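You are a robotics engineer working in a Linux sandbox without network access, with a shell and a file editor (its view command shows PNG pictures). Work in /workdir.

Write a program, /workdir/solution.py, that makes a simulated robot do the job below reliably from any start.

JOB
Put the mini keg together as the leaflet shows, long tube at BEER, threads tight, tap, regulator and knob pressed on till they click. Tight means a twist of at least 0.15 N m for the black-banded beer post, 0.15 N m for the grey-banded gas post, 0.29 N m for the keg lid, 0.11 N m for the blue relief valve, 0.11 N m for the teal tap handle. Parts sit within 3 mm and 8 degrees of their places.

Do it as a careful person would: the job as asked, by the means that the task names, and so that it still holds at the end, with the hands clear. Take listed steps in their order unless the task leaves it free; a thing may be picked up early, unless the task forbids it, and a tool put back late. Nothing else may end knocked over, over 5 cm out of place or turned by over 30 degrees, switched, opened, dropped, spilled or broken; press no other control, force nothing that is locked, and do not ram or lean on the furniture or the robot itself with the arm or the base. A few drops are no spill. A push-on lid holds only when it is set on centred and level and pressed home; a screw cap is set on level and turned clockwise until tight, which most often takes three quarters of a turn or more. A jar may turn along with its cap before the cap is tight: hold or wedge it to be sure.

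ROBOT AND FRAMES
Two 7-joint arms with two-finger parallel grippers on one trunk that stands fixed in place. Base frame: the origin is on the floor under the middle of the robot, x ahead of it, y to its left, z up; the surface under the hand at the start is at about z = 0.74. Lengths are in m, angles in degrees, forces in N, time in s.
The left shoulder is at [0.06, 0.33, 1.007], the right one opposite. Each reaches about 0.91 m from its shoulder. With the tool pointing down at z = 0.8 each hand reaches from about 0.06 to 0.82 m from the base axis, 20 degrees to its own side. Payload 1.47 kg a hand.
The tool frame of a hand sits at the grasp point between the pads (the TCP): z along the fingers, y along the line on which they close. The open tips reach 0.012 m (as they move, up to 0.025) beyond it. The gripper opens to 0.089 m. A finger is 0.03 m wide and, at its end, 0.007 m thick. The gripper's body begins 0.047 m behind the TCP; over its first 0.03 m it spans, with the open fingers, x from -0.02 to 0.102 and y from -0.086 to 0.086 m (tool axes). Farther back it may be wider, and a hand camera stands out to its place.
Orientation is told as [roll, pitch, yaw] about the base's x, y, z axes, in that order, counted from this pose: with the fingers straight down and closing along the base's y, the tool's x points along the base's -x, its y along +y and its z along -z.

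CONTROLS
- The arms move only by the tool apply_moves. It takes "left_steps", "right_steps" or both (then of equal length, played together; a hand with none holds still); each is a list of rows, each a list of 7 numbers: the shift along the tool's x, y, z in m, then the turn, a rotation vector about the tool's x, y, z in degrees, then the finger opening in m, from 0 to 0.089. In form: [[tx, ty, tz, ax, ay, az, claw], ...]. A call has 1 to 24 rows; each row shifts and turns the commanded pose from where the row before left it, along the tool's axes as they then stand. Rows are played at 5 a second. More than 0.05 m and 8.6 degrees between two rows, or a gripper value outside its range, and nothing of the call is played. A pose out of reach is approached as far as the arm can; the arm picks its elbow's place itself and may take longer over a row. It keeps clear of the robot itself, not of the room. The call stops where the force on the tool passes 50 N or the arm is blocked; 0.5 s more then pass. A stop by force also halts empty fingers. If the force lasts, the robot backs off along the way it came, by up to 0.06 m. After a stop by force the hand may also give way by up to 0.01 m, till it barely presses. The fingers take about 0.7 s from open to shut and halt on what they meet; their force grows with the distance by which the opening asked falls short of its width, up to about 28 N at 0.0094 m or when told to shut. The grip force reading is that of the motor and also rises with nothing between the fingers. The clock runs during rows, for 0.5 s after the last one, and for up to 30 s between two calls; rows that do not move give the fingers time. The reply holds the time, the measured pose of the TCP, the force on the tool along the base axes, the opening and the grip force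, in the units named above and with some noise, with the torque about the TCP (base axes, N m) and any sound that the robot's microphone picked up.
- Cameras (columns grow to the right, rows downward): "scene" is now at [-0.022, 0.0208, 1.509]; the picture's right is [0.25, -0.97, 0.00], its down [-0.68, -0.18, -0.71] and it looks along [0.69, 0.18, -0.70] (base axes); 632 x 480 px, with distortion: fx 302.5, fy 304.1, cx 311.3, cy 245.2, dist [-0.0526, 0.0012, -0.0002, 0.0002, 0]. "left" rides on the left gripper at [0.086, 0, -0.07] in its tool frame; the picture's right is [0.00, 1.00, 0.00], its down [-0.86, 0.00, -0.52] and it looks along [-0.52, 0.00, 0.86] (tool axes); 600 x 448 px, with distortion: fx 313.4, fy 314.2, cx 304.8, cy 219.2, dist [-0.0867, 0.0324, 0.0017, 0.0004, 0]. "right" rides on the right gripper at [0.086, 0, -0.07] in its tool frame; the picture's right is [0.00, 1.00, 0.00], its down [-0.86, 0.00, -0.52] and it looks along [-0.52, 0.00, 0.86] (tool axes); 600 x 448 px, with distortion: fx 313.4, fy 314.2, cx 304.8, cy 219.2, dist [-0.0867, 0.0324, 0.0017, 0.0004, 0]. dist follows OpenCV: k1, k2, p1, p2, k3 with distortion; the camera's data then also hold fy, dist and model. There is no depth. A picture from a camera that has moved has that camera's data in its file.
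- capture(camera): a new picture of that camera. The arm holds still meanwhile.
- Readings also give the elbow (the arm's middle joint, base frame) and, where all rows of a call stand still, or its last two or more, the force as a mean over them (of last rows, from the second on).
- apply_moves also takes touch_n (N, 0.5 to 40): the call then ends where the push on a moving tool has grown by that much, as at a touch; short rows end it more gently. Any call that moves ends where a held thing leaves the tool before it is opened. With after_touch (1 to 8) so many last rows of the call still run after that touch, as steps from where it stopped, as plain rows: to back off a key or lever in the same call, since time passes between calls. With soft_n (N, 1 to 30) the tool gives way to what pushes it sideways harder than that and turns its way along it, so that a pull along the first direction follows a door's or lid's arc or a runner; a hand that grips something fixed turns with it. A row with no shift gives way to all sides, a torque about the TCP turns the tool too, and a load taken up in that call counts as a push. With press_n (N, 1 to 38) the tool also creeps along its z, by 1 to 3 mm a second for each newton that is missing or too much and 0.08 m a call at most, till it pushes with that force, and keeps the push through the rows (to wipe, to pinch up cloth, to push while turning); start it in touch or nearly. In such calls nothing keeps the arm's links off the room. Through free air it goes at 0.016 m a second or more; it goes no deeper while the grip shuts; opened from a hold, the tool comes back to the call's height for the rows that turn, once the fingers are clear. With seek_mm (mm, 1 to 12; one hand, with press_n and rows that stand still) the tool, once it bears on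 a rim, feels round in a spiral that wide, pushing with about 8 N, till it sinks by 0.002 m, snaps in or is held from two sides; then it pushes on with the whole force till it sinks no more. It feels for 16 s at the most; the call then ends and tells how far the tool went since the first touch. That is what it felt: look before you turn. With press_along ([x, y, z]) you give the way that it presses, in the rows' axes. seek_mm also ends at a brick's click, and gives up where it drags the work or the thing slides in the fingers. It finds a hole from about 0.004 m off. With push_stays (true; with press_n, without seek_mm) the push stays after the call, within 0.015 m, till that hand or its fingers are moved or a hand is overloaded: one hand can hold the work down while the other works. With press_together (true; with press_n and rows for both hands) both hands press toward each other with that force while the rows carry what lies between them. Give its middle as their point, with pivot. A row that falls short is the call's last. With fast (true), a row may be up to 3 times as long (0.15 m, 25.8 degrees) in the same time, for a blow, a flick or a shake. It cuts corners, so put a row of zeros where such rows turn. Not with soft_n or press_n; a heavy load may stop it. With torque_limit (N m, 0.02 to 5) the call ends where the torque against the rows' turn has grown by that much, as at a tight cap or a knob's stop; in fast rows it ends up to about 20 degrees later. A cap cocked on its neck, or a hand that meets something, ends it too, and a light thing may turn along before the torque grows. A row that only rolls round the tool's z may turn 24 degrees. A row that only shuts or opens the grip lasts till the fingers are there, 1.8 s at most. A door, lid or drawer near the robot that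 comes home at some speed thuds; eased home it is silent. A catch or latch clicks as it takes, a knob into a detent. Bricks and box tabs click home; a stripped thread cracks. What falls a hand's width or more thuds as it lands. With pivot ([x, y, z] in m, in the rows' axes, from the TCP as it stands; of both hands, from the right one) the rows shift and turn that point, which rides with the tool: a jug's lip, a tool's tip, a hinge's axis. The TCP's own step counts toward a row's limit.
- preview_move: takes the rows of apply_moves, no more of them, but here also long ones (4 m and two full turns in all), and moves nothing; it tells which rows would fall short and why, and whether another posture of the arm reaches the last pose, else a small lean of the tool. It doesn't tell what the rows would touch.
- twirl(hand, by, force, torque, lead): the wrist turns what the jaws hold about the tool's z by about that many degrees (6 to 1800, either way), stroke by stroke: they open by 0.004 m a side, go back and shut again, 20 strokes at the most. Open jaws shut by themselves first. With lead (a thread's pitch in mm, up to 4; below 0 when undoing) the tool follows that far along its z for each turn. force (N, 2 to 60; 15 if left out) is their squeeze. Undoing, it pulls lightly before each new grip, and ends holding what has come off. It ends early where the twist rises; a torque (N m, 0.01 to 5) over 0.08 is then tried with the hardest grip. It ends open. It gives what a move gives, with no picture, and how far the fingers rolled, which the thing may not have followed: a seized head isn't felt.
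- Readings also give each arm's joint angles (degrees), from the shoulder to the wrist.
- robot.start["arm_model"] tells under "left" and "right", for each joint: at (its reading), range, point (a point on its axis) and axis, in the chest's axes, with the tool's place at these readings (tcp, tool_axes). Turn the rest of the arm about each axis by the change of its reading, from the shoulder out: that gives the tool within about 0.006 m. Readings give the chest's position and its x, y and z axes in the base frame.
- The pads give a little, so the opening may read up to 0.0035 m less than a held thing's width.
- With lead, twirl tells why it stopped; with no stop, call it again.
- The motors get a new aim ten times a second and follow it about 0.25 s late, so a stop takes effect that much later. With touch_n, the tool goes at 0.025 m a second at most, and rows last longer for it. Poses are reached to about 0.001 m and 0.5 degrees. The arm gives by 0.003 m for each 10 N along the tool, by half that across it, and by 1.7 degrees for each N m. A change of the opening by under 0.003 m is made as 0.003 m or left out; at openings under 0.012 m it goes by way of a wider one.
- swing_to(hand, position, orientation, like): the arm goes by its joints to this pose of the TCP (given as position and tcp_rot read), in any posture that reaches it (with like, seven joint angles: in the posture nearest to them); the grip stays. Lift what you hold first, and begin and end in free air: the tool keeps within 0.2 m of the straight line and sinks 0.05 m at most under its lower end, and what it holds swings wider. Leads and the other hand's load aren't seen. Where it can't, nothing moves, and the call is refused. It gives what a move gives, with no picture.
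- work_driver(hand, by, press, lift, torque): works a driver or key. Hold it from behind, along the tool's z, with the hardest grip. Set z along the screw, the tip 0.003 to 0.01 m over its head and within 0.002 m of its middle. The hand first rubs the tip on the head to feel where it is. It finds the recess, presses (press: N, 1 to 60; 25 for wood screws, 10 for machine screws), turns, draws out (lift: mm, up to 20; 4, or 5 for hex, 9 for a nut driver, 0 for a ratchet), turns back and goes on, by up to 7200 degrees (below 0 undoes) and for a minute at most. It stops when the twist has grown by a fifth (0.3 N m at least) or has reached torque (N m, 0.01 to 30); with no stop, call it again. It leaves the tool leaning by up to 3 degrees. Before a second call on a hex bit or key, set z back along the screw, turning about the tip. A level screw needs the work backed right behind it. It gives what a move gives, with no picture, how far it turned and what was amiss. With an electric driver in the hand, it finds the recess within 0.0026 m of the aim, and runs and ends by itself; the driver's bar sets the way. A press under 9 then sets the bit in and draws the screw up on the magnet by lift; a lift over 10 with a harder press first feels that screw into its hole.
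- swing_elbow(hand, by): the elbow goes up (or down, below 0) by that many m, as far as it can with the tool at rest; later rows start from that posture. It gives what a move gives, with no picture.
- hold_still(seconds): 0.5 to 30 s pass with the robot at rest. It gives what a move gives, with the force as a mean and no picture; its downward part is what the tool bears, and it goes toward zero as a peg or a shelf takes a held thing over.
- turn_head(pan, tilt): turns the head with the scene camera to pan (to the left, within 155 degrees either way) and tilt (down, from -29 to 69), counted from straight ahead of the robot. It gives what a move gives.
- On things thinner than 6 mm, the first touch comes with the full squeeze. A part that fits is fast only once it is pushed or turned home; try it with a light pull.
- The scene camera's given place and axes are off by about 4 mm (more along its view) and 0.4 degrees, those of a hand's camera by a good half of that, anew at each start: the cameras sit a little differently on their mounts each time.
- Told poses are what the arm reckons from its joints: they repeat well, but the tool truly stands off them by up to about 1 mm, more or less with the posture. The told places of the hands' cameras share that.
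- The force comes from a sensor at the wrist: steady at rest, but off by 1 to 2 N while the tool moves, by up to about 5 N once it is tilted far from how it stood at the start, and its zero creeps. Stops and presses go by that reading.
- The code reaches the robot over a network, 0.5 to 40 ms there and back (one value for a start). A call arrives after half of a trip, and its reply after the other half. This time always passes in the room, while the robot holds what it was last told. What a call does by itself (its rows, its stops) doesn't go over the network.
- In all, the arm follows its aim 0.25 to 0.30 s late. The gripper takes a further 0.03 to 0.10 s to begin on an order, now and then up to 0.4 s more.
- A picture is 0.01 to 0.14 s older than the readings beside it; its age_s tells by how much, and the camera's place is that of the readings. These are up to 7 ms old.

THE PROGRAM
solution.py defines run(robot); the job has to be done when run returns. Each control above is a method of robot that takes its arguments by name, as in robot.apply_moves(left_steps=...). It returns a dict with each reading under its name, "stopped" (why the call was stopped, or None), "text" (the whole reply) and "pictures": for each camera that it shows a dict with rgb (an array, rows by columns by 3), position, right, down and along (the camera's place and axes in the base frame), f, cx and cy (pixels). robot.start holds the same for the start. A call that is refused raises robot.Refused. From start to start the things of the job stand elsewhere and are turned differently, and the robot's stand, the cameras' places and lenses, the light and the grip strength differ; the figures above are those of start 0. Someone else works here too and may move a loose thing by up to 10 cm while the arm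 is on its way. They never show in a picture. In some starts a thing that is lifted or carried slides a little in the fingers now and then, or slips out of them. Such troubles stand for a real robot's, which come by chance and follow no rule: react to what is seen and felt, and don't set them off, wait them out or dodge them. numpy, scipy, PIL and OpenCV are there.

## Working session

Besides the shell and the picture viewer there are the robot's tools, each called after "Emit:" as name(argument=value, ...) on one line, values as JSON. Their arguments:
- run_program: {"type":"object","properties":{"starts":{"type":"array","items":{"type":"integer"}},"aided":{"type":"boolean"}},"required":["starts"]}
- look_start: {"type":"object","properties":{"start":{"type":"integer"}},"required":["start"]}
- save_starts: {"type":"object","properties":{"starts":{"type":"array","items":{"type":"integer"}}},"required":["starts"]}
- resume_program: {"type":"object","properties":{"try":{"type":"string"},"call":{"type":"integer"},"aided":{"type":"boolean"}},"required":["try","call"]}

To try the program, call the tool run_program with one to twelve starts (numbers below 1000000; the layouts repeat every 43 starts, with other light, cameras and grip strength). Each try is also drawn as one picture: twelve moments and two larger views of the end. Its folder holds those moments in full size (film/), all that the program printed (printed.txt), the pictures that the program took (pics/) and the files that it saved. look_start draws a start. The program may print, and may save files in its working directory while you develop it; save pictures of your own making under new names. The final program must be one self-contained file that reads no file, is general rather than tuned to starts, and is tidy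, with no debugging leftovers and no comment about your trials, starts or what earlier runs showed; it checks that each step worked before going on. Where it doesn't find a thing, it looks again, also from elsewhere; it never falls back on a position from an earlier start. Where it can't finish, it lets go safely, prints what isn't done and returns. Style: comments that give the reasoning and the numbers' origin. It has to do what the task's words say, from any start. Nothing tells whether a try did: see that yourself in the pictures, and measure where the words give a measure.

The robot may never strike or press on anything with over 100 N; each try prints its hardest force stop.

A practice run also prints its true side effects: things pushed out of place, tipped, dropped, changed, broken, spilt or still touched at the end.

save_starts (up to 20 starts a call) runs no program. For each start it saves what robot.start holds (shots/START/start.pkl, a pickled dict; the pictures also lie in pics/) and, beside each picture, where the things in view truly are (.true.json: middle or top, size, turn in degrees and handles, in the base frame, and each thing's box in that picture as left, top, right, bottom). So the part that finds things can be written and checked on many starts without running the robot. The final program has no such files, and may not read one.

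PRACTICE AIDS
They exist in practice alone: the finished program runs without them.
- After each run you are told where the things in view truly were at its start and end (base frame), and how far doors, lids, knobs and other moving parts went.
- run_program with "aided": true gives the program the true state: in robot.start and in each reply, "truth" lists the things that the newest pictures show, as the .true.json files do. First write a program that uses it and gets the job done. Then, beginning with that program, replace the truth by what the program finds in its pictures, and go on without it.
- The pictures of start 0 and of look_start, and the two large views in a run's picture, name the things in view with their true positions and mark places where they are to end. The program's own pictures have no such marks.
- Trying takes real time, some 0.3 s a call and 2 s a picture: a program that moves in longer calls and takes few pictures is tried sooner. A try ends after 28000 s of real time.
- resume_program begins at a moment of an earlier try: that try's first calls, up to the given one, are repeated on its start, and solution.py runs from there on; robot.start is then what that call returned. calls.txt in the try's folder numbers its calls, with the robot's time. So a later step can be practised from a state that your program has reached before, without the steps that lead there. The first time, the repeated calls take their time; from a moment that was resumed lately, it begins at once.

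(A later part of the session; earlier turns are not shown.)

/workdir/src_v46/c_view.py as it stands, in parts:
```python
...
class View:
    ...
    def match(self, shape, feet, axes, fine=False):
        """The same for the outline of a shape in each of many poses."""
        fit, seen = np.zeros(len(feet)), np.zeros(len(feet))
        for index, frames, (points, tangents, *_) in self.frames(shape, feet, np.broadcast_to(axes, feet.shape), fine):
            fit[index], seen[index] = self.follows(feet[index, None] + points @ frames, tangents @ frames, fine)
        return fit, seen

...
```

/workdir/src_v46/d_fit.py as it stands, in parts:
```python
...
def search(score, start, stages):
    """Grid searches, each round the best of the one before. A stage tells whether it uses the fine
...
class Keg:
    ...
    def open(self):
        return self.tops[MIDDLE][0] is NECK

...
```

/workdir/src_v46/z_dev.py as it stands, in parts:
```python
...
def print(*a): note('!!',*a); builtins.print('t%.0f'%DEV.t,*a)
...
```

```bash
cd /workdir && sed -n 418,470p src/d_fit.py; cat src/c_view.py; sed -n 60,150p src/b1_shape.py
```

```text
def refit(views, keg, piece, span, turn=180):
    """Fits a part's place within that span and turn. Returns its score and the part."""
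    def score(places, fine, nosed=True):
        feet, axes, noses = resting(piece.kind, places, piece.attitude)
        return likeness(views, keg, piece.kind, feet, axes, noses if nosed else None)

    def stage(reach, step, *heading):
        return False, (reach, step), (reach, step), (0, 1), heading
    if piece.lying:
        place, fit = search(score, piece.place, [stage(span, MM, min(turn, 15), 3), stage(MM, 0.5 * MM, 2, 1)])
    else:
        place, fit = search(lambda places, fine: score(places, fine, False), piece.place, [stage(span, 0.7 * MM, 0, 1)])
        if piece.nose is not None:
            place, fit = search(score, place, [stage(MM, MM, turn, 4), stage(0, 1, 3, 1)])
    return fit, Piece.at(piece.kind, place, piece.attitude)


# ---------------------------------------------------------------------------------------------- pictures

WOOD = np.array([0.22, -0.5])
EDGE_UNIT = 10000  # some twenty pictures are used together, so their maps are kept as small whole numbers


class View:
    """One picture, freed of its distortion, with maps of edge direction and of paint."""

    def __init__(self, picture, mount=np.zeros(6), hand=None, cast=np.zeros(2)):
        self.hand = hand  # position and axes of the tool that bears the camera
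        self.cast = cast  # the tint of bare metal, as this camera sees it in this light
        self.focal = np.array([picture["f"], picture.get("fy", picture["f"])])
        self.centre = np.array([picture["cx"], picture["cy"]])
        if hand:  # a hand camera's told place is up to 3 mm at odds with the told TCP, by which the arm is steered
            position, axes = hand[0] + hand[1] @ CAMERA, hand[1] @ CAMERA_AXES
        else:
            position = np.array(picture["position"], float)
            axes = np.column_stack([picture["right"], picture["down"], picture["along"]])
        left, _, right = np.linalg.svd(axes)
        self.told = position, left @ right
        self.remount(mount)
        lens = np.array([[self.focal[0], 0, self.centre[0]], [0, self.focal[1], self.centre[1]], [0, 0, 1]])
        size, distortion = picture["rgb"].shape[1::-1], np.array(picture.get("dist", np.zeros(5)))
        maps = cv2.initUndistortRectifyMap(lens, distortion, None, lens, size, cv2.CV_32F)
        self.rgb = cv2.remap(picture["rgb"], *maps, cv2.INTER_CUBIC, borderMode=cv2.BORDER_REPLICATE)
        self.open = np.ones(self.rgb.shape[:2], np.float32)
        self.edges = {fine: (self.edge_map(fine) * EDGE_UNIT).astype(np.int16) for fine in (False, True)}

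    def remount(self, mount):
        """Applies the mount's error: a shift and a turn in the camera's own axes."""
        position, axes = self.told
        self.position = position + axes @ mount[:3]
        self.axes = axes @ Rotation.from_rotvec(mount[3:]).as_matrix()

    @property
    def smooth(self):
        return cv2.GaussianBlur(self.rgb.astype(np.float32), (0, 0), 0.7)

    @property
    def light(self):
        return np.log(self.smooth.max(2) + 4)

    @property
    def tint(self):
        """Red and blue over green."""
        logs = np.log(self.smooth + 4)
        return logs[..., ::2] - logs[..., 1:2]

    def edge_map(self, fine):
        """Edge direction as a doubled-angle vector whose length saturates with the relative contrast."""
        local = cv2.GaussianBlur(self.rgb.mean(2, dtype=np.float32), (0, 0), 3)[..., None] + 12
        gx, gy = (cv2.Scharr(self.smooth, cv2.CV_32F, *d, scale=1 / 32) / local for d in ((1, 0), (0, 1)))
        tensor = np.dstack([(gx * gx - gy * gy).sum(2), 2 * (gx * gy).sum(2), (gx * gx + gy * gy).sum(2)])
        if not fine:
            tensor = cv2.GaussianBlur(tensor, (0, 0), 1.0)
        power = tensor[..., 2:] + 1e-9
        return tensor[..., :2] / (np.sqrt(power) * (np.sqrt(power) + 0.12) if fine else power + 0.08 ** 2)

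    @cached_property
    def detail(self):
        """The light without its slow changes."""
        return self.light - cv2.GaussianBlur(self.light, (0, 0), 6)

    @cached_property
    def paints(self):
        """How much each pixel looks like each of PAINTS, in per cent. The wood's tint lies at about WOOD from
        that of bare metal, less where it shines; so it is taken from the surroundings, like the light."""
        def surroundings(image, scale):
            small = cv2.resize(image * scale, None, fx=0.25, fy=0.25).clip(0, 255).astype(np.uint8)
            return cv2.resize(cv2.medianBlur(small, 25), image.shape[::-1]) / np.float32(scale)

        def ramp(value, low, high):
            return np.clip((value - low) / (high - low), 0, 1)

        light = self.light - surroundings(self.light, 45)
        red, blue = np.moveaxis(self.tint - self.cast, 2, 0).astype(np.float32)
        woody = (red * WOOD[0] + blue * WOOD[1]) / (WOOD @ WOOD)
        wood = np.maximum(surroundings(woody, 100), 0.6)
        plain = ramp(woody / wood, 0.7, 0.35) * ramp(blue, 0.55, 0.35) * ramp(abs(red), 0.3, 0.18)
        dark, pale = ramp(light, -0.45, -1.0), plain * ramp(light, -1.1, -0.7)
        paints = {"steel": plain * ramp(light, -1.8, -1.3),
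                  "dark": dark,
                  "grey": np.maximum(plain, ramp(light, -0.2, -0.6) * ramp(red, 0.35, 0.25)),
                  "band": np.maximum(pale, dark),
                  "white": plain * ramp(light, -0.2, 0.15),
                  "red": ramp(red, 0.55, 0.75),
                  "blue": ramp(blue, 0.3, 0.55) * ramp(red, -0.15, -0.4),
                  "teal": ramp(red, -0.3, -0.6) * ramp(abs(blue - 0.1), 0.45, 0.25),
                  "yellow": ramp(woody - wood, 0.5, 1.2) * ramp(light, -0.25, 0.05) * ramp(red, 0.42, 0.3)}
        return np.stack([np.round(paints[name] * 100).astype(np.uint8) for name in PAINTS])

    def hide(self, points):
        """Leaves the outline of these points out of all matching."""
        cv2.fillConvexPoly(self.open, cv2.convexHull(self.project(points).clip(-5e3, 5e3).astype(np.int32)), 0)

    def hide_nose(self, piece):
        """Leaves out a spout or gauge that stands before its part's body; tells whether there is one."""
        noses = [shape.skin(foot, axis) for shape, foot, axis in piece.solids()
                 if axis is piece.nose and axis @ unit(self.position - foot) > 0.2]
        for points in noses:
            self.hide(points)
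        return bool(noses)

    def project(self, points):
        x, y, z = self.axes.T @ points.reshape(-1, 3).T - (self.position @ self.axes)[:, None]
        z = np.maximum(z, 1e-3)
        pixels = np.stack([x / z * self.focal[0] + self.centre[0], y / z * self.focal[1] + self.centre[1]], -1)
        return pixels.reshape(*points.shape[:-1], 2)

    @staticmethod
    def sample(image, pixels):
        return cv2.remap(image, pixels.astype(np.float32), None, cv2.INTER_LINEAR)

    def frames(self, shape, feet, axes, fine):
        """Groups poses by the angle under which they are seen; yields their indices, frames and template."""
        sight = self.position - feet - axes * shape.height / 2
        distance = np.linalg.norm(sight, axis=1)
        along = (sight * axes).sum(1)
        toward = unit(sight - axes * along[:, None] + 1e-9)
        frames = np.stack([toward, np.cross(axes, toward), axes], 1)
        angle = np.degrees(np.arccos(np.clip(along / distance, -1, 1)))
        # A fine search is local, so one template serves it and the score has no jumps.
        angle = np.full(len(feet), np.round(np.median(angle) / 2) * 2) if fine else np.round(angle / 8) * 8
        reach = round(float(np.median(distance)), 2) if fine else 0.3
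        for value in np.unique(angle):
            group = np.flatnonzero(angle == value)
            for chunk in np.array_split(group, len(group) // 1000 + 1):
                yield chunk, frames[chunk], shape.template(value, reach, fine)

    def follows(self, points, tangents, fine, hidden_too=False):
        """For each set of points on lines: how well the picture's edges follow them (-1 to 1), and the share seen."""
        pixels = self.project(points)
        run = self.project(points + tangents) - pixels
        length = np.linalg.norm(run, axis=-1) + 1e-6
        shown = length if hidden_too else self.sample(self.open, pixels) * length
        edge = self.sample(self.edges[fine], pixels) / EDGE_UNIT
        agree = edge[..., 0] * (run[..., 1] ** 2 - run[..., 0] ** 2) - 2 * edge[..., 1] * run[..., 0] * run[..., 1]
        return (agree / length ** 2 * shown).sum(1) / (shown.sum(1) + 1e-6), shown.sum(1) / length.sum(1)

    def match(self, shape, feet, axes, fine=False):
        """The same for the outline of a shape in each of many poses."""
        fit, seen = np.zeros(len(feet)), np.zeros(len(feet))
        for index, frames, (points, tangents, *_) in self.frames(shape, feet, np.broadcast_to(axes, feet.shape), fine):
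            fit[index], seen[index] = self.follows(feet[index, None] + points @ frames, tangents @ frames, fine)
        return fit, seen

    def colour(self, shape, feet, axes):
        """For each pose, the share of the surface that has the right paint. Polished steel mirrors
        the wood from its sides, so it counts only where it faces up."""
        share = np.zeros(len(feet))
        (height, width), axes = self.open.shape, np.broadcast_to(axes, feet.shape)
        for index, frames, (_, _, points, normals, paints) in self.frames(shape, feet, axes, False):
            pixels = np.round(self.project(feet[index, None] + points @ frames)).astype(int)
            column, row = pixels[..., 0].clip(0, width - 1), pixels[..., 1].clip(0, height - 1)
            weight = np.where((paints == 0) & (frames[:, :, 2] @ normals.T < 0.7), 0, self.open[row, column])
            weight *= (column == pixels[..., 0]) & (row == pixels[..., 1])
            share[index] = (self.paints[paints, row, column] * weight).sum(1) / (weight.sum(1) + 0.3) / 100
        return share
            z = z0 + (np.arange(count) + 0.5) * (z1 - z0) / count
            cosine = (r0 + slope * (eye[2] - z0)) / max(eye[0], 1e-6)
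            for side in (-1, 1) if abs(cosine) < 1 else ():
                out = level(side * np.degrees(np.arccos(cosine)))
                points.append(np.outer(r0 + slope * (z - z0), out) + np.outer(z, UP))
                tangents.append(np.tile((out * slope + UP) * (z1 - z0) / count, (count, 1)))
            step = below is not None and abs(below[0] - r0) > 0.4 * MM
            rim(z0, r0, (below[1], slope) if below and not step and below[2] == paint else None)
            if step:
                rim(z0, below[0])
            below = (r1, slope, paint)
        rim(self.height, below[0])
        for z, r in zip((0, self.height), self.bores):
            if r:
                rim(z, r)
        points, tangents = np.vstack(points), np.vstack(tangents)
        seen = self.in_sight(points, eye)
        return points[seen], tangents[seen]

    def patches(self, eye, count):
        """Points spread evenly over what the eye sees of the surface, with normals and paints."""
        rings = []  # height, radius, normal's radial and axial part, area, paint
        inner = self.bores[0]
        rings += [] if self.ring or not inner else [(0, inner / 2, 0, -1, inner ** 2, "dark")]
        below = "dark"
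        for z0, z1, r0, r1, paint in self.bands + [(self.height, self.height, self.bores[1], 0, None)]:
            for share in (0.3, 0.7):
                r = inner + share * (r0 - inner)
                rings.append((z0, r, 0, np.sign(inner - r0), r * abs(r0 - inner), paint if r0 > inner else below))
                if paint:
                    r = r0 + share * (r1 - r0)
                    rings.append((z0 + share * (z1 - z0), r, 1, (r0 - r1) / (z1 - z0), r * (z1 - z0), paint))
            inner, below = r1, paint
        if self.bores[1] and not self.ring:
            rings.append((self.height, self.bores[1] / 2, 0, 1, self.bores[1] ** 2, "dark"))
        out = level(np.arange(7.5, 360, 15.0))
        points = np.vstack([out * r + UP * z for z, r, *_ in rings])
        normals = np.vstack([(out * radial + UP * axial) * area for _, _, radial, axial, area, _ in rings])
        paints = np.repeat([PAINTS.index(ring[5] or "dark") for ring in rings], len(out))
        shown = np.maximum((normals * unit(eye - points)).sum(1), 0) * self.in_sight(points, eye)
        picks = np.searchsorted(np.cumsum(shown), (np.arange(count) + 0.5) / count * shown.sum())
        return points[picks], unit(normals[picks]), paints[picks]

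    def template(self, angle, distance, fine):
        """Outline and patches for an eye at this angle (degrees) off the axis and this distance from the middle."""
        key = (angle, distance, fine)
        if key not in self.templates:
            eye = UP * self.height / 2 + distance * np.array([np.sin(np.radians(angle)), 0, np.cos(np.radians(angle))])
            spacing = max(self.radius / 3, 3 * MM) / (2.5 if fine else 1)
            self.templates[key] = self.outline(eye, spacing) + self.patches(eye, 48 if fine else 20)
        return self.templates[key]


def tube_shape(length):
    return Shape([(length - 5, 3.8, 3.8, "steel"), (length, 7, 7, "steel")], (2.6, 2.6))


POST = Shape([(18, 12.9, 12.9, "steel"), (25, 10.8, 10.8, "band"), (37, 9.7, 9.7, "steel"), (40, 9.7, 8, "steel")],
             (7, 3))
SHAPES = {
    "long tube": tube_shape(145),
    "short tube": tube_shape(39),
    "poppet": Shape([(8, 2.3, 2.3, "white"), (17, 6.4, 6.4, "steel"), (19, 6.2, 6.2, "white"), (25, 6.2, 3, "white")]),
    "gas post": POST,
    "beer post": POST,
    "gasket": Shape([(6, 29, 29, "red")], (24, 24), ring=True),
    "lid": Shape([(18, 29, 29, "steel")], (23, 4.2)),
    "valve": Shape([(6, 3.5, 3.5, "yellow"), (18, 10.5, 10.5, "blue"), (21, 10.5, 8, "blue")]),
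    "tap": Shape([(14, 15.8, 15.8, "dark"), (31, 13.5, 13.5, "dark"), (50.8, 10.5, 10.5, "steel"),
                  (52.5, 10.5, 8.7, "steel"), (64, 3.7, 3.7, "steel")], (10, 0)),
    "regulator": Shape([(14, 15.9, 15.9, "grey"), (31.4, 13.4, 13.4, "grey"), (50, 13.7, 13.7, "steel"),
                        (52.3, 13.7, 12.3, "steel"), (63.5, 4, 4, "yellow")], (10, 0)),
    "handle": Shape([(10, 10.5, 10.5, "teal"), (45, 10.5, 13, "teal"), (51.5, 13, 12.3, "teal"),
                     (55, 12.3, 7.5, "teal")], (4.5, 0)),
    "knob": Shape([(10, 14, 14, "yellow"), (15, 14, 12.5, "yellow")], (3.7, 0)),
}
PORT = Shape([(12, 8, 8, "steel")], (0, 4.3))
NECK = Shape([(16, 23, 23, "steel")], (0, 19.7))
BARREL = Shape([(168, 102, 102, "steel")], (0, 97))
FLANGE = Shape([(12, 8, 8, "steel"), (17, 7, 7, "steel")], (0, 2.6))  # a port with its tube in
# What sticks out sideways: its shape, how far from the axis it begins and at what height.
NOSES = {"tap": (Shape([(36, 4.2, 4.2, "steel")]), 11 * MM, 42 * MM),
         "regulator": (Shape([(11, 11, 11, "steel")]), 14 * MM, 41 * MM)}
```

```bash
cd /workdir && cat src/z_dev.py | cut -c1-260; grep -n -B3 -A30 "PINS" src/f_plan.py | head -120; cat tmp/base.py | head -60; ls -t tmp/*.py | head -8
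```

```text
# ============================== development only ==============================
import re, pickle, time, traceback, builtins, os
np.set_printoptions(precision=4, suppress=True, linewidth=200)
NAMES={'long dip tube':'long tube','short dip tube':'short tube','poppet':'poppet','grey-banded gas post':'gas post','black-banded beer post':'beer post','lid gasket':'gasket','keg lid':'lid','blue relief valve':'valve','black beer tap':'tap','grey gas regulat
class DEV: job=None; n=0; calls=0; t=0; tag=''; truth=None; T={}; log=None; cheat=False; surveys=0; most=10; pressed=False; turned=0
def note(*a):
    if DEV.log is None: DEV.log=open('log.txt','w')
    builtins.print(*a,file=DEV.log,flush=True)
def print(*a): note('!!',*a); builtins.print('t%.0f'%DEV.t,*a)
def truefoot(t):
    n=NAMES[t['name']]; c=np.array(t['centre']); off={'tap':0.016,'regulator':0.0045}.get(n,0)
    return at_height(c-off*level(np.array(t['yaw']-90.)),t['foot_top_z'][0])
class Spy:
    def __init__(s,r): s.r=r; s.start=r.start; s.Refused=r.Refused; s.last=r.start
    def __getattr__(s,name):
        def f(**k):
            out=getattr(s.r,name)(**k); DEV.calls+=1
            if name=='capture':
                c=k['camera']; p=dict(out['pictures'][c]); DEV.n+=1; DEV.truth=out.get('truth'); j=DEV.job
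                a=[a for a in j.arms if a.side==c]
                fr=[f.name for f in traceback.extract_stack()[:-1] if f.name not in('look','f','wrapped')][-1]
                p.update(cam=c,tag=fr+' '+(j.steps[0].kind if j.steps else ''),truth=DEV.truth,call=DEV.calls,read={kk:v for kk,v in {**s.last,**out}.items() if kk not in('pictures','truth')},
                         keg=j.keg.place.copy(),todo=len(j.steps),leaflet=j.room.leaflet.place.copy(),mount=a[0].mount.copy() if a else None,cast=a[0].cast.copy() if a else None,
                         held=a and a[0].held and (a[0].held.kind,a[0].held.foot.copy(),a[0].held.axis.copy(),a[0].held.nose),lowest=j.move and j.move.hold.lowest,
                         loose=[(q.kind,q.foot.copy(),q.axis.copy(),q.nose) for q in j.room.loose],stand=j.room.stand)
                pickle.dump(p,open('p%03d.pkl'%DEV.n,'wb')); note('#%d   pic %03d %s'%(DEV.calls,DEV.n,p['tag']))
                return out
            s.last=out; DEV.t=out['t']; h=k.get('hand') or ('left' if 'left_steps' in k else 'right')
            extra=[l for l in out['text'].split('\n') if not l.startswith(('left','right','chest','head','t:','truth','stopped'))]
            R=Rotation.from_euler('xyz',out[h+'_tcp_rot'],degrees=True).as_matrix()*[-1,1,-1]
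            fr=[f.name for f in traceback.extract_stack()[:-1] if f.name not in('call','send','play','line','stay','f','wrapped')][-1]
            note('#%d t%.1f %s %s n%d'%(DEV.calls,out['t'],h[0],fr if name=='apply_moves' else name,len(k.get(h+'_steps',[]))),','.join('%s=%s'%(kk[:6],np.round(np.array(v,float),2)) for kk,v in k.items() if 'steps' not in kk and kk not in('hand','press_along'
                 '%.4f %.4f %.4f'%tuple(out[h+'_position']),'h%.1f t%.1f'%(wrap(bearing(R[:,1])+90),np.degrees(np.arctan2(R[2,0],-R[2,2]))),'F%.1f,%.1f,%.1f'%tuple(out[h+'_contact_force']),'T%.2f,%.2f,%.2f'%tuple(out[h+'_wrist_torque']) if fr in('tighten','pre
                 'q3=%.0f q7=%.0f'%(out[h+'_joint angles'][2],out[h+'_joint angles'][6]),re.sub(r' \(\w+ hand\)|stopped in |the force on the tool changed by as much as was asked|; the commanded.*','',out['stopped'] or '')[:110],*[e[:200] for e in extra])
            return out
        return f
def true_pieces(truth):
    return [(Piece(NAMES[t['name']],truefoot(t),UP,level(t['yaw']-90.) if NAMES[t['name']] in NOSES else None),t) for t in truth or [] if t['name'] in NAMES]
def boxmid(q): return q.middle+(0 if q.nose is None else q.nose*{'tap':0.016,'regulator':0.0045}[q.kind])
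def wrap_method(cls,name,after=None,before=None):
    old=getattr(cls,name)
    def wrapped(self,*a,**k):
        if before: before(self,*a)
        r=old(self,*a,**k)
        if after:
            o=after(self,r,*a)
            if o is not None: r=o
        return r
    setattr(cls,name,wrapped)
_look=Arm.look
def look(self):
    v=_look(self); v.truth=DEV.truth; return v
Arm.look=look
def after_stock(job,r,views):
    T={}
    for v in views:
        for p,t in true_pieces(v.truth): T[(p.kind,tuple(t['centre']))]=(p,t)
    want=[s.kind for s in job.steps]; good=[]
    for p,t in T.values():
        if p.kind not in want or (min(apart(p.foot,job.keg.site(s,0)) for s in(BEER,MIDDLE,GAS))<0.01 and t['tilt']<30 and p.foot[2]>0.76): continue
        if t['tilt']>8:
            m=[q for q in job.room.loose if q.kind==p.kind and (not q.upright or t['tilt']<30) and np.linalg.norm(boxmid(q)-t['centre'])<0.007]
            print('LYING',p.kind,t['centre'],t['tilt'],'found' if m else 'MISSED'); good+=m[:1]; continue
        m=[q for q in job.room.loose if q.kind==p.kind and q.upright and np.linalg.norm(q.middle-p.middle)<0.006 and (p.nose is None or p.nose@q.nose>0.96)]
        if not m and DEV.cheat!=2: print('MISSED',p.kind,(p.foot-job.keg.site(0,0)).round(3))
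        good.append(m[0] if m else p)
    if T and DEV.cheat: job.room.loose=good; job.room.stand=[] if DEV.surveys==0 else job.room.stand; job.room.note_stand()
    note('stock',[(q.kind,q.foot.round(3).tolist(),round(q.lean)) for q in job.room.loose],'keg',job.keg.place,'leaflet',job.room.leaflet.place)
_stock=Job.take_stock
def take_stock(job,views):
    if DEV.cheat!=2: _stock(job,views)
    else: job.room.loose=[]
    after_stock(job,None,views)
Job.take_stock=take_stock
def before_survey(job):
    DEV.surveys+=1
    if DEV.surveys>DEV.most: raise RuntimeError('dev stop')
wrap_method(Job,'survey',None,before_survey)
wrap_method(Job,'catch_thread',lambda j,r,*a: note('      CAUGHT',r))
def after_tight(j,r,arm,hold,step,foot,*a): note('      TIGHT',r,step.kind,'%.3f'%arm.twist(foot),'turned %.0f'%DEV.turned)
wrap_method(Job,'tighten',after_tight)
def before_stroke(j,arm,*a): DEV.h0=arm.pose[3]
def after_stroke(j,r,arm,*a): DEV.turned+=DEV.h0-arm.pose[3]
wrap_method(Job,'stroke',after_stroke,before_stroke)
_do=Job.do
def do(job,step):
    DEV.turned=0; DEV.pressed=False
    if DEV.cheat and step.site in getattr(DEV,'skip',[]) and step.kind in ('tap','regulator','handle','knob','valve'): return print('SKIP',step.kind)
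    try: _do(job,step)
    except Skip:
        print('SKIP',step.kind)
        if step.kind in('gas post','beer post','lid','tap','regulator'): DEV.skip=getattr(DEV,'skip',[])+[step.site]
Job.do=do
class Skip(Exception): pass
def before_fetch(job,step):
    if DEV.cheat and not any(p.kind==step.kind for p in job.room.loose): raise Skip
wrap_method(Job,'fetch',None,before_fetch)
_confirm=Job.confirm
def confirm(job,view,piece):
    r=_confirm(job,view,piece)
    if r: return r
    c=[(p,t) for p,t in true_pieces(view.truth) if p.kind==piece.kind]
    near=[p for p,t in c if t['tilt']<5 and apart(p.foot,piece.foot)<0.008]
    if near: print('CONFIRM FAILED',piece.kind)
    if DEV.cheat and near: return near[0]
Job.confirm=confirm
def after_confirm(job,r,view,piece):
    c=[(p,t) for p,t in true_pieces(view.truth) if p.kind==piece.kind]
    if c and r:
        p,t=min(c,key=lambda c:apart(c[0].foot,piece.foot))
        if not piece.upright: return note('      confirm lying',((boxmid(r)-t['centre'])*1000).round(1),'heading %.0f lean %.0f'%(r.heading,r.lean),t['yaw'],t['tilt'])
        note('      confirm err',((r.foot-p.foot)*1000).round(1),'nose',None if p.nose is None else wrap(bearing(r.nose)-bearing(p.nose)).round(),'moved',(apart(p.foot,piece.foot)*1000).round())
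        if apart(r.foot,p.foot)>0.003 or (p.nose is not None and p.nose@r.nose<0.99):
            print('BAD CONFIRM',p.kind)
            if DEV.cheat and t['tilt']<5: return p
wrap_method(Job,'confirm',after_confirm)
def after_plan(room,m,piece,step):
    if not m: return print('no plan',piece.kind,(piece.foot-room.keg.site(0,0)).round(3))
    note('== plan',piece.kind,m.arm.side,'cost %.1f tilt %.0f width %.0f'%(m.cost,m.hold.tilt,(m.hold.width or 0)*1000),'pick',m.pick,'place',m.place)
wrap_method(Room,'plan',after_plan)
def after_set(job,r,arm,hold,step,*a): note('      SET',r,'aim err',(tool_axes(arm.pose[3],0.).T@(DEV.target-arm.load.foot)*1000).round(1)[:2],'foot z %.4f'%arm.load.foot[2])
wrap_method(Job,'set_on',after_set)
def before_sight(job,arm,hold,step): DEV.f0=hold.piece.foot.copy(); DEV.k0=job.keg.place.copy()
def after_sight(job,r,arm,hold,step):
    DEV.target=job.keg.site(step.site,DECK) if r is None else r; e=''
    for p,t in true_pieces(DEV.truth):
        if p.kind==step.kind and np.linalg.norm(np.array(t['centre'])-arm.load.middle)<0.04:
            e='true-believed %s tilt %s'%((tool_axes(arm.pose[3],0.).T@(p.middle-arm.load.middle)*[1000,1000,-1000]).round(1),t['tilt'])
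    note('      sight: in hand moved',((hold.piece.foot-DEV.f0)*1000).round(1),'lean %.1f %.1f'%(hold.tilt-arm.pose[4],np.degrees(hold.piece.axis[1])),'keg moved',((job.keg.place-DEV.k0)*1000).round(1)[:2],'site',None if r is None else ((r-job.keg.site(step.si
wrap_method(Job,'sight',after_sight,before_sight)
def after_view(job,r,*a):
    k=[t for t in DEV.truth or [] if t['name']=='mini keg']
    note('      keg',job.keg.place,*(['err',((job.keg.place-k[0]['centre'])*1000).round(1)[:2],'yaw',k[0]['yaw']] if k else []))
wrap_method(Job,'view_keg',after_view)
def after_check(job,r,step):
    e=None
    for p,t in true_pieces(DEV.truth):
        if p.kind==step.kind and apart(p.foot,job.keg.site(step.site,0))<0.03 and p.foot[2]>0.76:
            e=(p.foot-job.keg.site(step.site,step.home))*1000
            note('      TRUE',e.round(1),'tilt',t['tilt'],'yaw',t['yaw'])
            if abs(e[2])>1.6 or t['tilt']>3: (note if step.kind=='gasket' and not DEV.pressed else print)('NOT HOME',step.kind,e.round(1),t['tilt'])
    note('      CHECK',step.kind,r and ((r.foot-job.keg.site(step.site,step.home))*1000).round(1),np.round(getattr(job.keg,'seen',0),2))
    if e is not None and not r: print('NOT SEEN',step.kind)
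wrap_method(Job,'inspect',after_check)
def after_finish(j,r,step,piece): DEV.pressed=True; note('      FINISH',step.kind,r)
wrap_method(Job,'finish',after_finish)
_init=Job.__init__
def init(self,robot): _init(self,robot); DEV.job=self
Job.__init__=init
_give=Job.give_up
def give_up(job,why):
    if not isinstance(why,Mishap): raise why
    _give(job,why)
Job.give_up=give_up
_run=run
def run(robot):
    t0=time.time(); DEV.cheat=CHEAT
    try: _run(Spy(robot))
    except Exception: note(traceback.format_exc()); builtins.print(traceback.format_exc()[-400:] if 'dev stop' not in traceback.format_exc() else 'dev stop')
    builtins.print('real %.0f cpu %.0f mem %d'%(time.time()-t0,time.process_time(),__import__('resource').getrusage(0).ru_maxrss//1024))
158-            # With the spout or gauge in the way of the fingers, the pin on top can be taken from any side.
159-            for tilt in (0, 10, -10, 20, 30, 40, 50) if nosed else ():
160-                for turn in np.arange(0, 360, 15.0):
161:                    yield 3 + abs(tilt) / 15, Hold(kind, tilt, PINS[kind], turn)
162-
163-    def goal(self, step, hold):
164-        """The part as it rests on its place; one that falls into it, as far down as the fingers can go with it."""
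165-        return self.keg.part(step, step.rest if step.fixing else max(step.rest, step.entry + 1.5 * MM - hold.lowest))
166-
167-    def clutches(self, piece):
168-        """The rough ways to take a fallen part or the gasket."""
169-        shares = (0.5, 0.12, 0.88) if piece.kind == "long tube" else (0.5,)
170-        skews = [75, 90, 105, 255, 270, 285] if piece.shape.ring and piece.lying else np.arange(0, 360, 15.0)
171-        tilts = [0, -15, 15, 30, 45, 60] if piece.shape.ring or not piece.upright else []
172-        for tilt, skew, share in mesh(tilts, skews, shares):
173-            clutch = Clutch(piece, tilt, skew, share)
174-            if clutch.opening < 0.085:  # askew, the part is more likely to spring from the pads
175-                yield 6 + abs(tilt) / 30 + abs(np.sin(np.radians(2 * skew))), clutch
176-
177-    def grips(self, piece, holds=None):
178-        """The holds and arms that get at the part where it is, cheapest first, each with the least a move costs."""
179-        grips = [(cost + self.best_pose(arm, hold, piece, hold.rise, piece)[0] + 0.3 * arm.parked, arm, hold)
180-                 for cost, hold in holds or self.holds(piece) for arm in self.arms]
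181-        return sorted((grip for grip in grips if np.isfinite(grip[0])), key=lambda grip: grip[0])
182-
183-    def access(self, piece):
184-        """The least cost of getting at a part."""
185-        grips = self.grips(piece) or self.grips(piece, self.clutches(piece))
186-        return grips[0][0] if grips else np.inf
187-
188-    def move(self, piece, grips, target):
189-        """The best of these grips to take the part to a target, its step or a stop on the table, or None."""
190-        best = None
191-        for cost, arm, hold in grips:
import numpy as np, cv2, pickle
from scipy.spatial.transform import Rotation as Rot
np.set_printoptions(precision=4,suppress=True,linewidth=200)
R0 = np.diag([-1.0, 1.0, -1.0])
SH={'left':np.array([0.06,0.33,1.007]),'right':np.array([0.06,-0.33,1.007])}
def rot(rpy):
    return Rot.from_euler('xyz', rpy, degrees=True).as_matrix() @ R0
def axes(phi, tau):
    f,t=np.radians(phi),np.radians(tau)
    h=np.array([np.cos(f),np.sin(f),0]); up=np.array([0,0,1.])
    x=np.cos(t)*h+np.sin(t)*up; z=np.sin(t)*h-np.cos(t)*up
    return np.column_stack([x,np.cross(z,x),z])
def azim(h,p):
    return np.degrees(np.arctan2(p[1]-SH[h][1],p[0]-SH[h][0]))
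def wrap(a): return (a+180)%360-180
def tipz(gap): return 0.012+np.sqrt(0.055**2-(gap/2-0.009)**2)-0.042
def stretch(h,p,R):
    d=p-0.247*R[:,2]-SH[h]; dz=d@R[:,2]
    return np.hypot(np.linalg.norm(d-dz*R[:,2])-0.076,dz)
class Bot:
    def __init__(s, robot):
        s.r = robot; s.last = robot.start; s.n = 0; s.cmd={}; s.claw={}; s.log=[]
        for h in SH: s.sync(h); s.claw[h]=min(0.089,s.last[h+'_finger_gap'])
    def sync(s,h): s.cmd[h]=s.pose(h)
    def pose(s, h):
        return np.array(s.last[h + '_position'], float), rot(s.last[h + '_tcp_rot'])
    def ang(s,h):
        p,R=s.cmd[h]; phi=np.degrees(np.arctan2(R[0,1],-R[1,1])); tau=np.degrees(np.arctan2(R[2,0],-R[2,2]))
        g=azim(h,p)+s.last[h+'_joint angles'][6]*(1 if h=='left' else -1)
        return g+wrap(phi-g),tau
    def play(s,h,poses,claw=None,**k):
        if claw is not None: s.claw[h]=claw
        for i in range(0,len(poses),24):
            p0,Ra=s.cmd[h]; rows=[]
            for p,R in poses[i:i+24]:
                rows.append([*map(float,Ra.T@(p-p0)),*map(float,np.degrees(Rot.from_matrix(Ra.T@R).as_rotvec())),float(s.claw[h])]); p0,Ra=p,R
            s.last=s.r.apply_moves(**{h+'_steps':rows},**k); s.cmd[h]=(p0,Ra)
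            if s.last['stopped']: s.sync(h); break
        return s.last
    def go(s, h, p, phi=None, tau=None, claw=None, step=0.045, wait=0, quiet=False, resync=True, **k):
        if resync: s.sync(h)
        p=np.array(p,float); p0=s.cmd[h][0]; f0,t0=s.ang(h)
        phi=f0 if phi is None else azim(h,p)+wrap(phi-azim(h,p)); tau=t0 if tau is None else tau
        n=int(max(1,np.ceil(np.linalg.norm(p-p0)/step),np.ceil(np.hypot(phi-f0,tau-t0)/7.5)))
        poses=[(p0+(p-p0)*u,axes(f0+(phi-f0)*u,t0+(tau-t0)*u)) for u in np.arange(1,n+1)/n]
        s.play(h,poses+poses[-1:]*wait,claw,**k)
        if not quiet or any('reach' in k for k in s.last): s.say(h,'go %s %.0f %.0f'%(p,phi,tau))
        return s.last
    def say(s,h,msg=''):
        L=s.last; extra=[l for l in L['text'].split('\n') if not l.startswith(('left','right','chest','head','t:','truth'))]
        print('t%.1f'%L['t'],h[0],msg,'err',(s.pose(h)[0]-s.cmd[h][0])*1000,'F',L[h+'_contact_force'],'T',L[h+'_wrist_torque'],'gap',L[h+'_finger_gap'],L[h+'_gripper_force'],(L['stopped'] or '')[:90],[e[:400] for e in extra if not e.startswith('stopped')] or '')
    def grip(s,h,w,n=1):
        s.play(h,[s.cmd[h]]*n,w); s.say(h,'grip %.3f'%w)
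    def cap(s, c, tag=''):
        s.shot = s.r.capture(camera=c); p=dict(s.shot['pictures'][c]); p['cam']=c; p['tag']=tag; p['truth']=s.shot.get('truth')
        p['read']={k:v for k,v in s.last.items() if k not in('pictures','truth')}
        s.log.append(p); pickle.dump(p,open('p%03d.pkl'%len(s.log),'wb'))
        return p
class Cam:
    def __init__(s,p,dp=(0,0,0),dr=(0,0,0)):
tmp/t124.py
tmp/t123.py
tmp/e8.py
tmp/t122.py
tmp/t121.py
tmp/t36.py
tmp/t66.py
tmp/e7.py
```

```bash
cd /workdir && cat > tmp/n1.py <<'E'
import glob,re,pickle,os
import numpy as np
rows=[]
for f in sorted(glob.glob('runs/0[2-4]*_start*/log.txt')):
    L=open(f).read().split('\n'); cur=None; kyaw=None
    for l in L:
        m=re.match(r'== plan (\S+) (\w+) cost (\S+) tilt (\S+) width (\d+) pick \[(.*?)\] place \[(.*?)\]',l)
        if m:
            cur=dict(run=f.split('/')[1],kind=m[1],arm=m[2],tilt=m[4],width=m[5],ph=m[7].split()[3],conf=None,pics=[]) if m[1] in('tap','regulator') else None
        if cur is None: continue
        m=re.search(r'confirm err .* nose (\S+) moved',l)
        if m: cur['conf']=m[1]
        if 'confirm lying' in l: cur['conf']='lying'
        m=re.search(r'pic (\d+) (\w+)',l)
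        if m: cur['pics'].append((m[2],int(m[1])))
        m=re.match(r'\s+keg \[(.*?)\]',l)
        if m: kyaw=float(m[1].split()[2])
        m=re.search(r'TRUE .* tilt (\S+) yaw (\S+)',l)
        if m:
            cur['err']=round((float(m[2])+90-kyaw+180)%360-180,1); rows.append(cur); cur=None
pickle.dump(rows,open('tmp/n1.pkl','wb'))
for kind in('tap','regulator'):
  for pin in(0,1):
    R=[r for r in rows if r['kind']==kind and (int(r['width'])<10)==pin]
    e=np.array([r['err'] for r in R]); print(kind,'pin' if pin else 'body',len(R),'rms %.1f'%np.sqrt((e**2).mean()) if len(R) else '',np.sort(e))
for r in rows:
    if abs(r['err'])>3.5 or int(r['width'])<10: print({k:v for k,v in r.items()})
print(len(glob.glob('runs/*/p0*.pkl')))
E
python tmp/n1.py; sed -n 135,162p src/f_plan.py; cat tmp/t124.py | head -30
```

```text
tap body 92 rms 2.4 [-6.4 -6.2 -5.9 -5.9 -5.4 -4.7 -3.8 -2.8 -2.3 -2.1 -1.9 -1.6 -1.5 -1.3
 -1.3 -1.3 -1.2 -1.2 -1.1 -1.1 -1.1 -1.  -1.  -0.9 -0.9 -0.8 -0.7 -0.7
 -0.7 -0.7 -0.5 -0.5 -0.4 -0.4 -0.3 -0.3 -0.3 -0.2 -0.2 -0.2 -0.2 -0.1
 -0.  -0.   0.3  0.3  0.3  0.3  0.4  0.4  0.4  0.5  0.5  0.5  0.6  0.6
  0.7  0.7  0.8  0.8  0.8  0.9  0.9  0.9  0.9  0.9  1.   1.   1.   1.1
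  1.3  1.3  1.4  1.4  1.6  1.6  1.7  1.7  1.9  2.   2.   2.3  2.4  2.7
  3.   3.   3.2  4.   5.4  5.8  6.6  7.6]
tap pin 12 rms 3.3 [-5.  -4.9 -3.5 -0.7  0.   0.2  0.4  0.9  1.   2.4  4.1  6.8]
regulator body 107 rms 2.9 [-10.1  -6.6  -6.4  -5.8  -5.6  -5.5  -5.3  -5.   -3.2  -3.   -2.7  -2.5
  -2.5  -2.3  -2.3  -2.2  -1.9  -1.8  -1.8  -1.7  -1.4  -1.4  -1.2  -1.2
  -1.2  -1.2  -1.1  -1.1  -1.1  -1.   -1.   -1.   -0.9  -0.9  -0.9  -0.9
  -0.7  -0.6  -0.6  -0.6  -0.5  -0.5  -0.5  -0.4  -0.4  -0.3  -0.2  -0.2
  -0.2  -0.2  -0.1   0.   -0.   -0.   -0.   -0.   -0.   -0.    0.3   0.3
   0.3   0.4   0.4   0.7   0.8   0.9   1.    1.    1.    1.1   1.2   1.2
   1.3   1.3   1.4   1.4   1.5   1.6   1.7   1.8   1.8   1.9   2.    2.
   2.2   2.3   2.5   2.5   2.6   2.8   2.8   2.8   2.8   3.    3.    3.
   3.1   3.3   3.4   3.9   4.1   4.9   5.8   6.2   6.2   7.3   8.1]
regulator pin 2 rms 4.4 [-1.9  5.9]
{'run': '027_start2', 'kind': 'regulator', 'arm': 'right', 'tilt': '10', 'width': '28', 'ph': '-1.02', 'conf': '-0.0', 'pics': [('approach', 120), ('sight', 121), ('view_keg', 122)], 'err': -5.0}
{'run': '027_start5', 'kind': 'tap', 'arm': 'right', 'tilt': '-10', 'width': '27', 'ph': '-172.0929', 'conf': '1.0', 'pics': [('approach', 108), ('sight', 109), ('view_keg', 110), ('sight', 111), ('sight', 112), ('view_keg', 113)], 'err': -5.9}
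{'run': '027_start5', 'kind': 'tap', 'arm': 'right', 'tilt': '5', 'width': '27', 'ph': '-355.0929', 'conf': '0.0', 'pics': [('approach', 122), ('sight', 123), ('view_keg', 124)], 'err': -5.4}
{'run': '027_start5', 'kind': 'tap', 'arm': 'right', 'tilt': '5', 'width': '27', 'ph': '-354.5929', 'conf': '1.0', 'pics': [('approach', 133), ('sight', 134), ('view_keg', 135), ('sight', 136), ('view_keg', 137)], 'err': -6.4}
{'run': '027_start5', 'kind': 'tap', 'arm': 'right', 'tilt': '0', 'width': '27', 'ph': '-357.5929', 'conf': '2.0', 'pics': [('approach', 146), ('sight', 147), ('view_keg', 148)], 'err': 7.6}
{'run': '027_start5', 'kind': 'tap', 'arm': 'right', 'tilt': '-10', 'width': '27', 'ph': '-7.5929', 'conf': '-2.0', 'pics': [('approach', 157), ('sight', 158), ('view_keg', 159), ('sight', 160), ('sight', 161), ('view_keg', 162)], 'err': 6.6}
{'run': '028_start19', 'kind': 'tap', 'arm': 'right', 'tilt': '0', 'width': '8', 'ph': '89.9968', 'conf': '4.0', 'pics': [('approach', 48), ('sight', 49), ('view_keg', 50)], 'err': -5.0}
{'run': '030_start10', 'kind': 'tap', 'arm': 'right', 'tilt': '0', 'width': '27', 'ph': '-1.7993', 'conf': '0.0', 'pics': [('approach', 48), ('sight', 49), ('view_keg', 50)], 'err': 5.8}
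{'run': '030_start12', 'kind': 'tap', 'arm': 'right', 'tilt': '0', 'width': '27', 'ph': '-359.8777', 'conf': '1.0', 'pics': [('approach', 66), ('sight', 67), ('view_keg', 68)], 'err': -6.2}
{'run': '030_start12', 'kind': 'regulator', 'arm': 'right', 'tilt': '-5', 'width': '28', 'ph': '-179.7577', 'conf': '-3.0', 'pics': [('approach', 69), ('sight', 70), ('view_keg', 71)], 'err': 3.9}
{'run': '033_start16', 'kind': 'regulator', 'arm': 'right', 'tilt': '-10', 'width': '28', 'ph': '179.2195', 'conf': '-2.0', 'pics': [('approach', 49), ('sight', 50), ('view_keg', 51)], 'err': 5.8}
{'run': '033_start18', 'kind': 'tap', 'arm': 'right', 'tilt': '-10', 'width': '27', 'ph': '-179.2378', 'conf': '1.0', 'pics': [('approach', 133), ('sight', 134), ('view_keg', 135)], 'err': -3.8}
{'run': '033_start18', 'kind': 'regulator', 'arm': 'right', 'tilt': '10', 'width': '28', 'ph': '-359.2378', 'conf': '0.0', 'pics': [('approach', 136), ('sight', 137), ('view_keg', 138)], 'err': -5.8}
{'run': '034_start20', 'kind': 'regulator', 'arm': 'left', 'tilt': '-10', 'width': '28', 'ph': '-1.7789', 'conf': '-4.0', 'pics': [('approach', 169), ('sight', 170), ('view_keg', 171)], 'err': 4.9}
{'run': '034_start22', 'kind': 'tap', 'arm': 'left', 'tilt': '-5', 'width': '27', 'ph': '-0.3821', 'conf': '4.0', 'pics': [('approach', 112), ('sight', 113), ('view_keg', 114)], 'err': -4.7}
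{'run': '037_start46', 'kind': 'tap', 'arm': 'right', 'tilt': '-10', 'width': '27', 'ph': '179.9686', 'conf': '-4.0', 'pics': [('approach', 47), ('sight', 48), ('view_keg', 49)], 'err': 4.0}
{'run': '037_start64', 'kind': 'regulator', 'arm': 'left', 'tilt': '25', 'width': '28', 'ph': '-357.4506', 'conf': '0.0', 'pics': [('approach', 48), ('sight', 49), ('view_keg', 50)], 'err': -6.4}
{'run': '038_start57', 'kind': 'regulator', 'arm': 'left', 'tilt': '0', 'width': '28', 'ph': '-0.3487', 'conf': '-7.0', 'pics': [('approach', 249), ('sight', 250), ('view_keg', 251)], 'err': 7.3}
{'run': '038_start59', 'kind': 'regulator', 'arm': 'left', 'tilt': '-10', 'width': '28', 'ph': '-176.3722', 'conf': '0.0', 'pics': [('approach', 246), ('sight', 247), ('view_keg', 248)], 'err': -5.5}
{'run': '039_start66', 'kind': 'tap', 'arm': 'right', 'tilt': '0', 'width': '27', 'ph': '-357.0918', 'conf': '1.0', 'pics': [('approach', 119), ('sight', 120), ('view_keg', 121)], 'err': -5.9}
{'run': '040_start70', 'kind': 'regulator', 'arm': 'right', 'tilt': '10', 'width': '7', 'ph': '-268.9917', 'conf': '2.0', 'pics': [('approach', 62), ('sight', 63), ('view_keg', 64)], 'err': -1.9}
{'run': '040_start74', 'kind': 'regulator', 'arm': 'left', 'tilt': '0', 'width': '28', 'ph': '-359.9676', 'conf': '-6.0', 'pics': [('approach', 47), ('sight', 48), ('view_keg', 49)], 'err': 6.2}
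{'run': '040_start96', 'kind': 'tap', 'arm': 'right', 'tilt': '0', 'width': '8', 'ph': '28.6701', 'conf': '0.0', 'pics': [('approach', 48), ('sight', 49), ('view_keg', 50)], 'err': 0.4}
{'run': '041_start100', 'kind': 'regulator', 'arm': 'right', 'tilt': '10', 'width': '28', 'ph': '-5.6805', 'conf': '5.0', 'pics': [('approach', 259), ('sight', 260), ('view_keg', 261)], 'err': -5.3}
{'run': '041_start101', 'kind': 'regulator', 'arm': 'right', 'tilt': '5', 'width': '28', 'ph': '-0.6422', 'conf': '6.0', 'pics': [('approach', 224), ('sight', 225), ('view_keg', 226)], 'err': -6.6}
{'run': '041_start103', 'kind': 'regulator', 'arm': 'right', 'tilt': '10', 'width': '28', 'ph': '-359.931', 'conf': '-7.0', 'pics': [('approach', 286), ('sight', 287), ('view_keg', 288)], 'err': 8.1}
{'run': '041_start104', 'kind': 'tap', 'arm': 'right', 'tilt': '-10', 'width': '8', 'ph': '119.8589', 'conf': '-1.0', 'pics': [('approach', 117), ('sight', 118), ('view_keg', 119)], 'err': 4.1}
{'run': '044_start105', 'kind': 'tap', 'arm': 'right', 'tilt': '0', 'width': '8', 'ph': '88.8746', 'conf': '0.0', 'pics': [('approach', 102), ('sight', 103), ('view_keg', 104)], 'err': 0.0}
{'run': '044_start106', 'kind': 'tap', 'arm': 'right', 'tilt': '20', 'width': '8', 'ph': '29.4518', 'conf': '3.0', 'pics': [('approach', 45), ('sight', 46), ('view_keg', 47)], 'err': -3.5}
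{'run': '044_start109', 'kind': 'regulator', 'arm': 'right', 'tilt': '0', 'width': '28', 'ph': '-0.3058', 'conf': '1.0', 'pics': [('approach', 73), ('sight', 74), ('view_keg', 75)], 'err': -5.6}
{'run': '044_start113', 'kind': 'regulator', 'arm': 'right', 'tilt': '10', 'width': '7', 'ph': '-269.8819', 'conf': '-5.0', 'pics': [('approach', 48), ('sight', 49), ('view_keg', 50)], 'err': 5.9}
{'run': '044_start114', 'kind': 'regulator', 'arm': 'right', 'tilt': '10', 'width': '28', 'ph': '-359.8649', 'conf': '8.0', 'pics': [('approach', 50), ('sight', 51), ('view_keg', 52)], 'err': -10.1}
{'run': '045_start105', 'kind': 'tap', 'arm': 'right', 'tilt': '-10', 'width': '8', 'ph': '89.7903', 'conf': '0.0', 'pics': [('approach', 46), ('sight', 47), ('view_keg', 48)], 'err': 0.2}
{'run': '045_start110', 'kind': 'tap', 'arm': 'right', 'tilt': '-10', 'width': '8', 'ph': '134.6131', 'conf': '-3.0', 'pics': [('approach', 66), ('sight', 67), ('view_keg', 68)], 'err': 2.4}
{'run': '046_start133', 'kind': 'tap', 'arm': 'right', 'tilt': '0', 'width': '8', 'ph': '314.6901', 'conf': '-0.0', 'pics': [('approach', 49), ('sight', 50), ('view_keg', 51)], 'err': -0.7}
{'run': '047_start134', 'kind': 'tap', 'arm': 'right', 'tilt': '0', 'width': '27', 'ph': '-0.3782', 'conf': '-1.0', 'pics': [('approach', 67), ('sight', 68), ('view_keg', 69)], 'err': 5.4}
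{'run': '047_start138', 'kind': 'tap', 'arm': 'right', 'tilt': '0', 'width': '8', 'ph': '314.108', 'conf': '-1.0', 'pics': [('approach', 49), ('sight', 50), ('view_keg', 51)], 'err': 0.9}
{'run': '047_start140', 'kind': 'regulator', 'arm': 'left', 'tilt': '0', 'width': '28', 'ph': '-1.9352', 'conf': '-1.0', 'pics': [('approach', 109), ('sight', 110), ('view_keg', 111)], 'err': 6.2}
{'run': '048_start142', 'kind': 'tap', 'arm': 'right', 'tilt': '20', 'width': '8', 'ph': '56.8533', 'conf': '4.0', 'pics': [('approach', 129), ('sight', 130), ('view_keg', 131)], 'err': -4.9}
{'run': '048_start142', 'kind': 'regulator', 'arm': 'right', 'tilt': '10', 'width': '28', 'ph': '-3.1467', 'conf': '-4.0', 'pics': [('approach', 132), ('sight', 133), ('view_keg', 134)], 'err': 4.1}
{'run': '048_start148', 'kind': 'tap', 'arm': 'right', 'tilt': '0', 'width': '8', 'ph': '-269.7511', 'conf': '-3.0', 'pics': [('approach', 48), ('sight', 49), ('view_keg', 50)], 'err': 6.8}
{'run': '048_start149', 'kind': 'tap', 'arm': 'right', 'tilt': '0', 'width': '8', 'ph': '269.9987', 'conf': '-2.0', 'pics': [('approach', 45), ('sight', 46), ('view_keg', 47)], 'err': 1.0}
13019
        return min(options, key=lambda option: option[0])

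    def holds(self, piece):
        """The ways to take the part, the plainest first, each with its cost."""
        kind, nosed = piece.kind, piece.nose is not None
        if piece.lying:  # standing it up takes a quarter turn of the hand, so it starts from far to one side
            lean, roll = piece.attitude
            tilts = [] if kind not in LYING else [15, -15] if lean > 110 else [0, -30, 60, -35, 65, 30, -25, 55]
            for tilt, way in mesh(tilts, [1, -1]):
                width, lowest = GRIPS[kind] if abs(np.sin(np.radians(roll))) > 0.7 else LYING[kind]
                # From the side of its foot, the pads' low corner has to reach on to a slender part's wide end.
                lowest += 19 * (way * tilt > 0 and kind in TOPPLERS)
                turn = way * 90 + roll if nosed else None
                yield 1 + abs(tilt) / 60, Hold(kind, tilt, (width, lowest), turn, way * lean)
        elif not piece.upright:
            for tilt in (60, -30):
                yield 2, Hold(kind, tilt, (GRIPS[kind][0], 2), lean=180)
        else:
            # Tilted back, the camera does not see which way up a stubby part stands.
            for tilt in (0, 5, -5, 10, -10, 15, 20, 25, 30, 35, 40, 45, 50, 55, *[-20, -30] * (kind not in STUBBY)):
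                for turn in (0, 180) if nosed else (None,) if kind != "gasket" or abs(tilt) <= 10 else ():
                    # A tilted pad misses the gasket's low wall.
                    yield abs(tilt) / (2 if kind == "gasket" else 15), Hold(kind, tilt, None, turn)
            # With the spout or gauge in the way of the fingers, the pin on top can be taken from any side.
            for tilt in (0, 10, -10, 20, 30, 40, 50) if nosed else ():
                for turn in np.arange(0, 360, 15.0):
                    yield 3 + abs(tilt) / 15, Hold(kind, tilt, PINS[kind], turn)

__name__='x'; exec(open('/workdir/tmp/t36.py').read())
start=pickle.load(open('shots/0/start.pkl','rb'))
for run in ('048_start142','048_start146'):
  for no in [l.split()[2] for l in open('runs/%s/log.txt'%run) if re.match(r'#\d+\s+pic \d+ sight',l)]:
    p=pickle.load(open('runs/%s/p%s.pkl'%(run,no),'rb')); r=R(); r.start={**start,**p['read']}; j=Job(r); arm=[a for a in j.arms if a.side==p['cam']][0]; j.room.keg=j.keg=keg_at(p); j.room.leaflet.place=p['leaflet']; j.room.fence(); j.room.loose=[Piece(*q) for q in p['loose']]; j.room.stand=p['stand']
    step=STEPS[len(STEPS)-p['todo']]; h=Hold(step.kind,0); h.piece=Piece(*p['held']); out=[]; j.fly=lambda a,g: out.append(g); j.hover(arm,h,step,arm.pose[3]); print(step.kind,((out[0]-arm.pose)[:3]*1000).round(),end='; ')
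  print()
```

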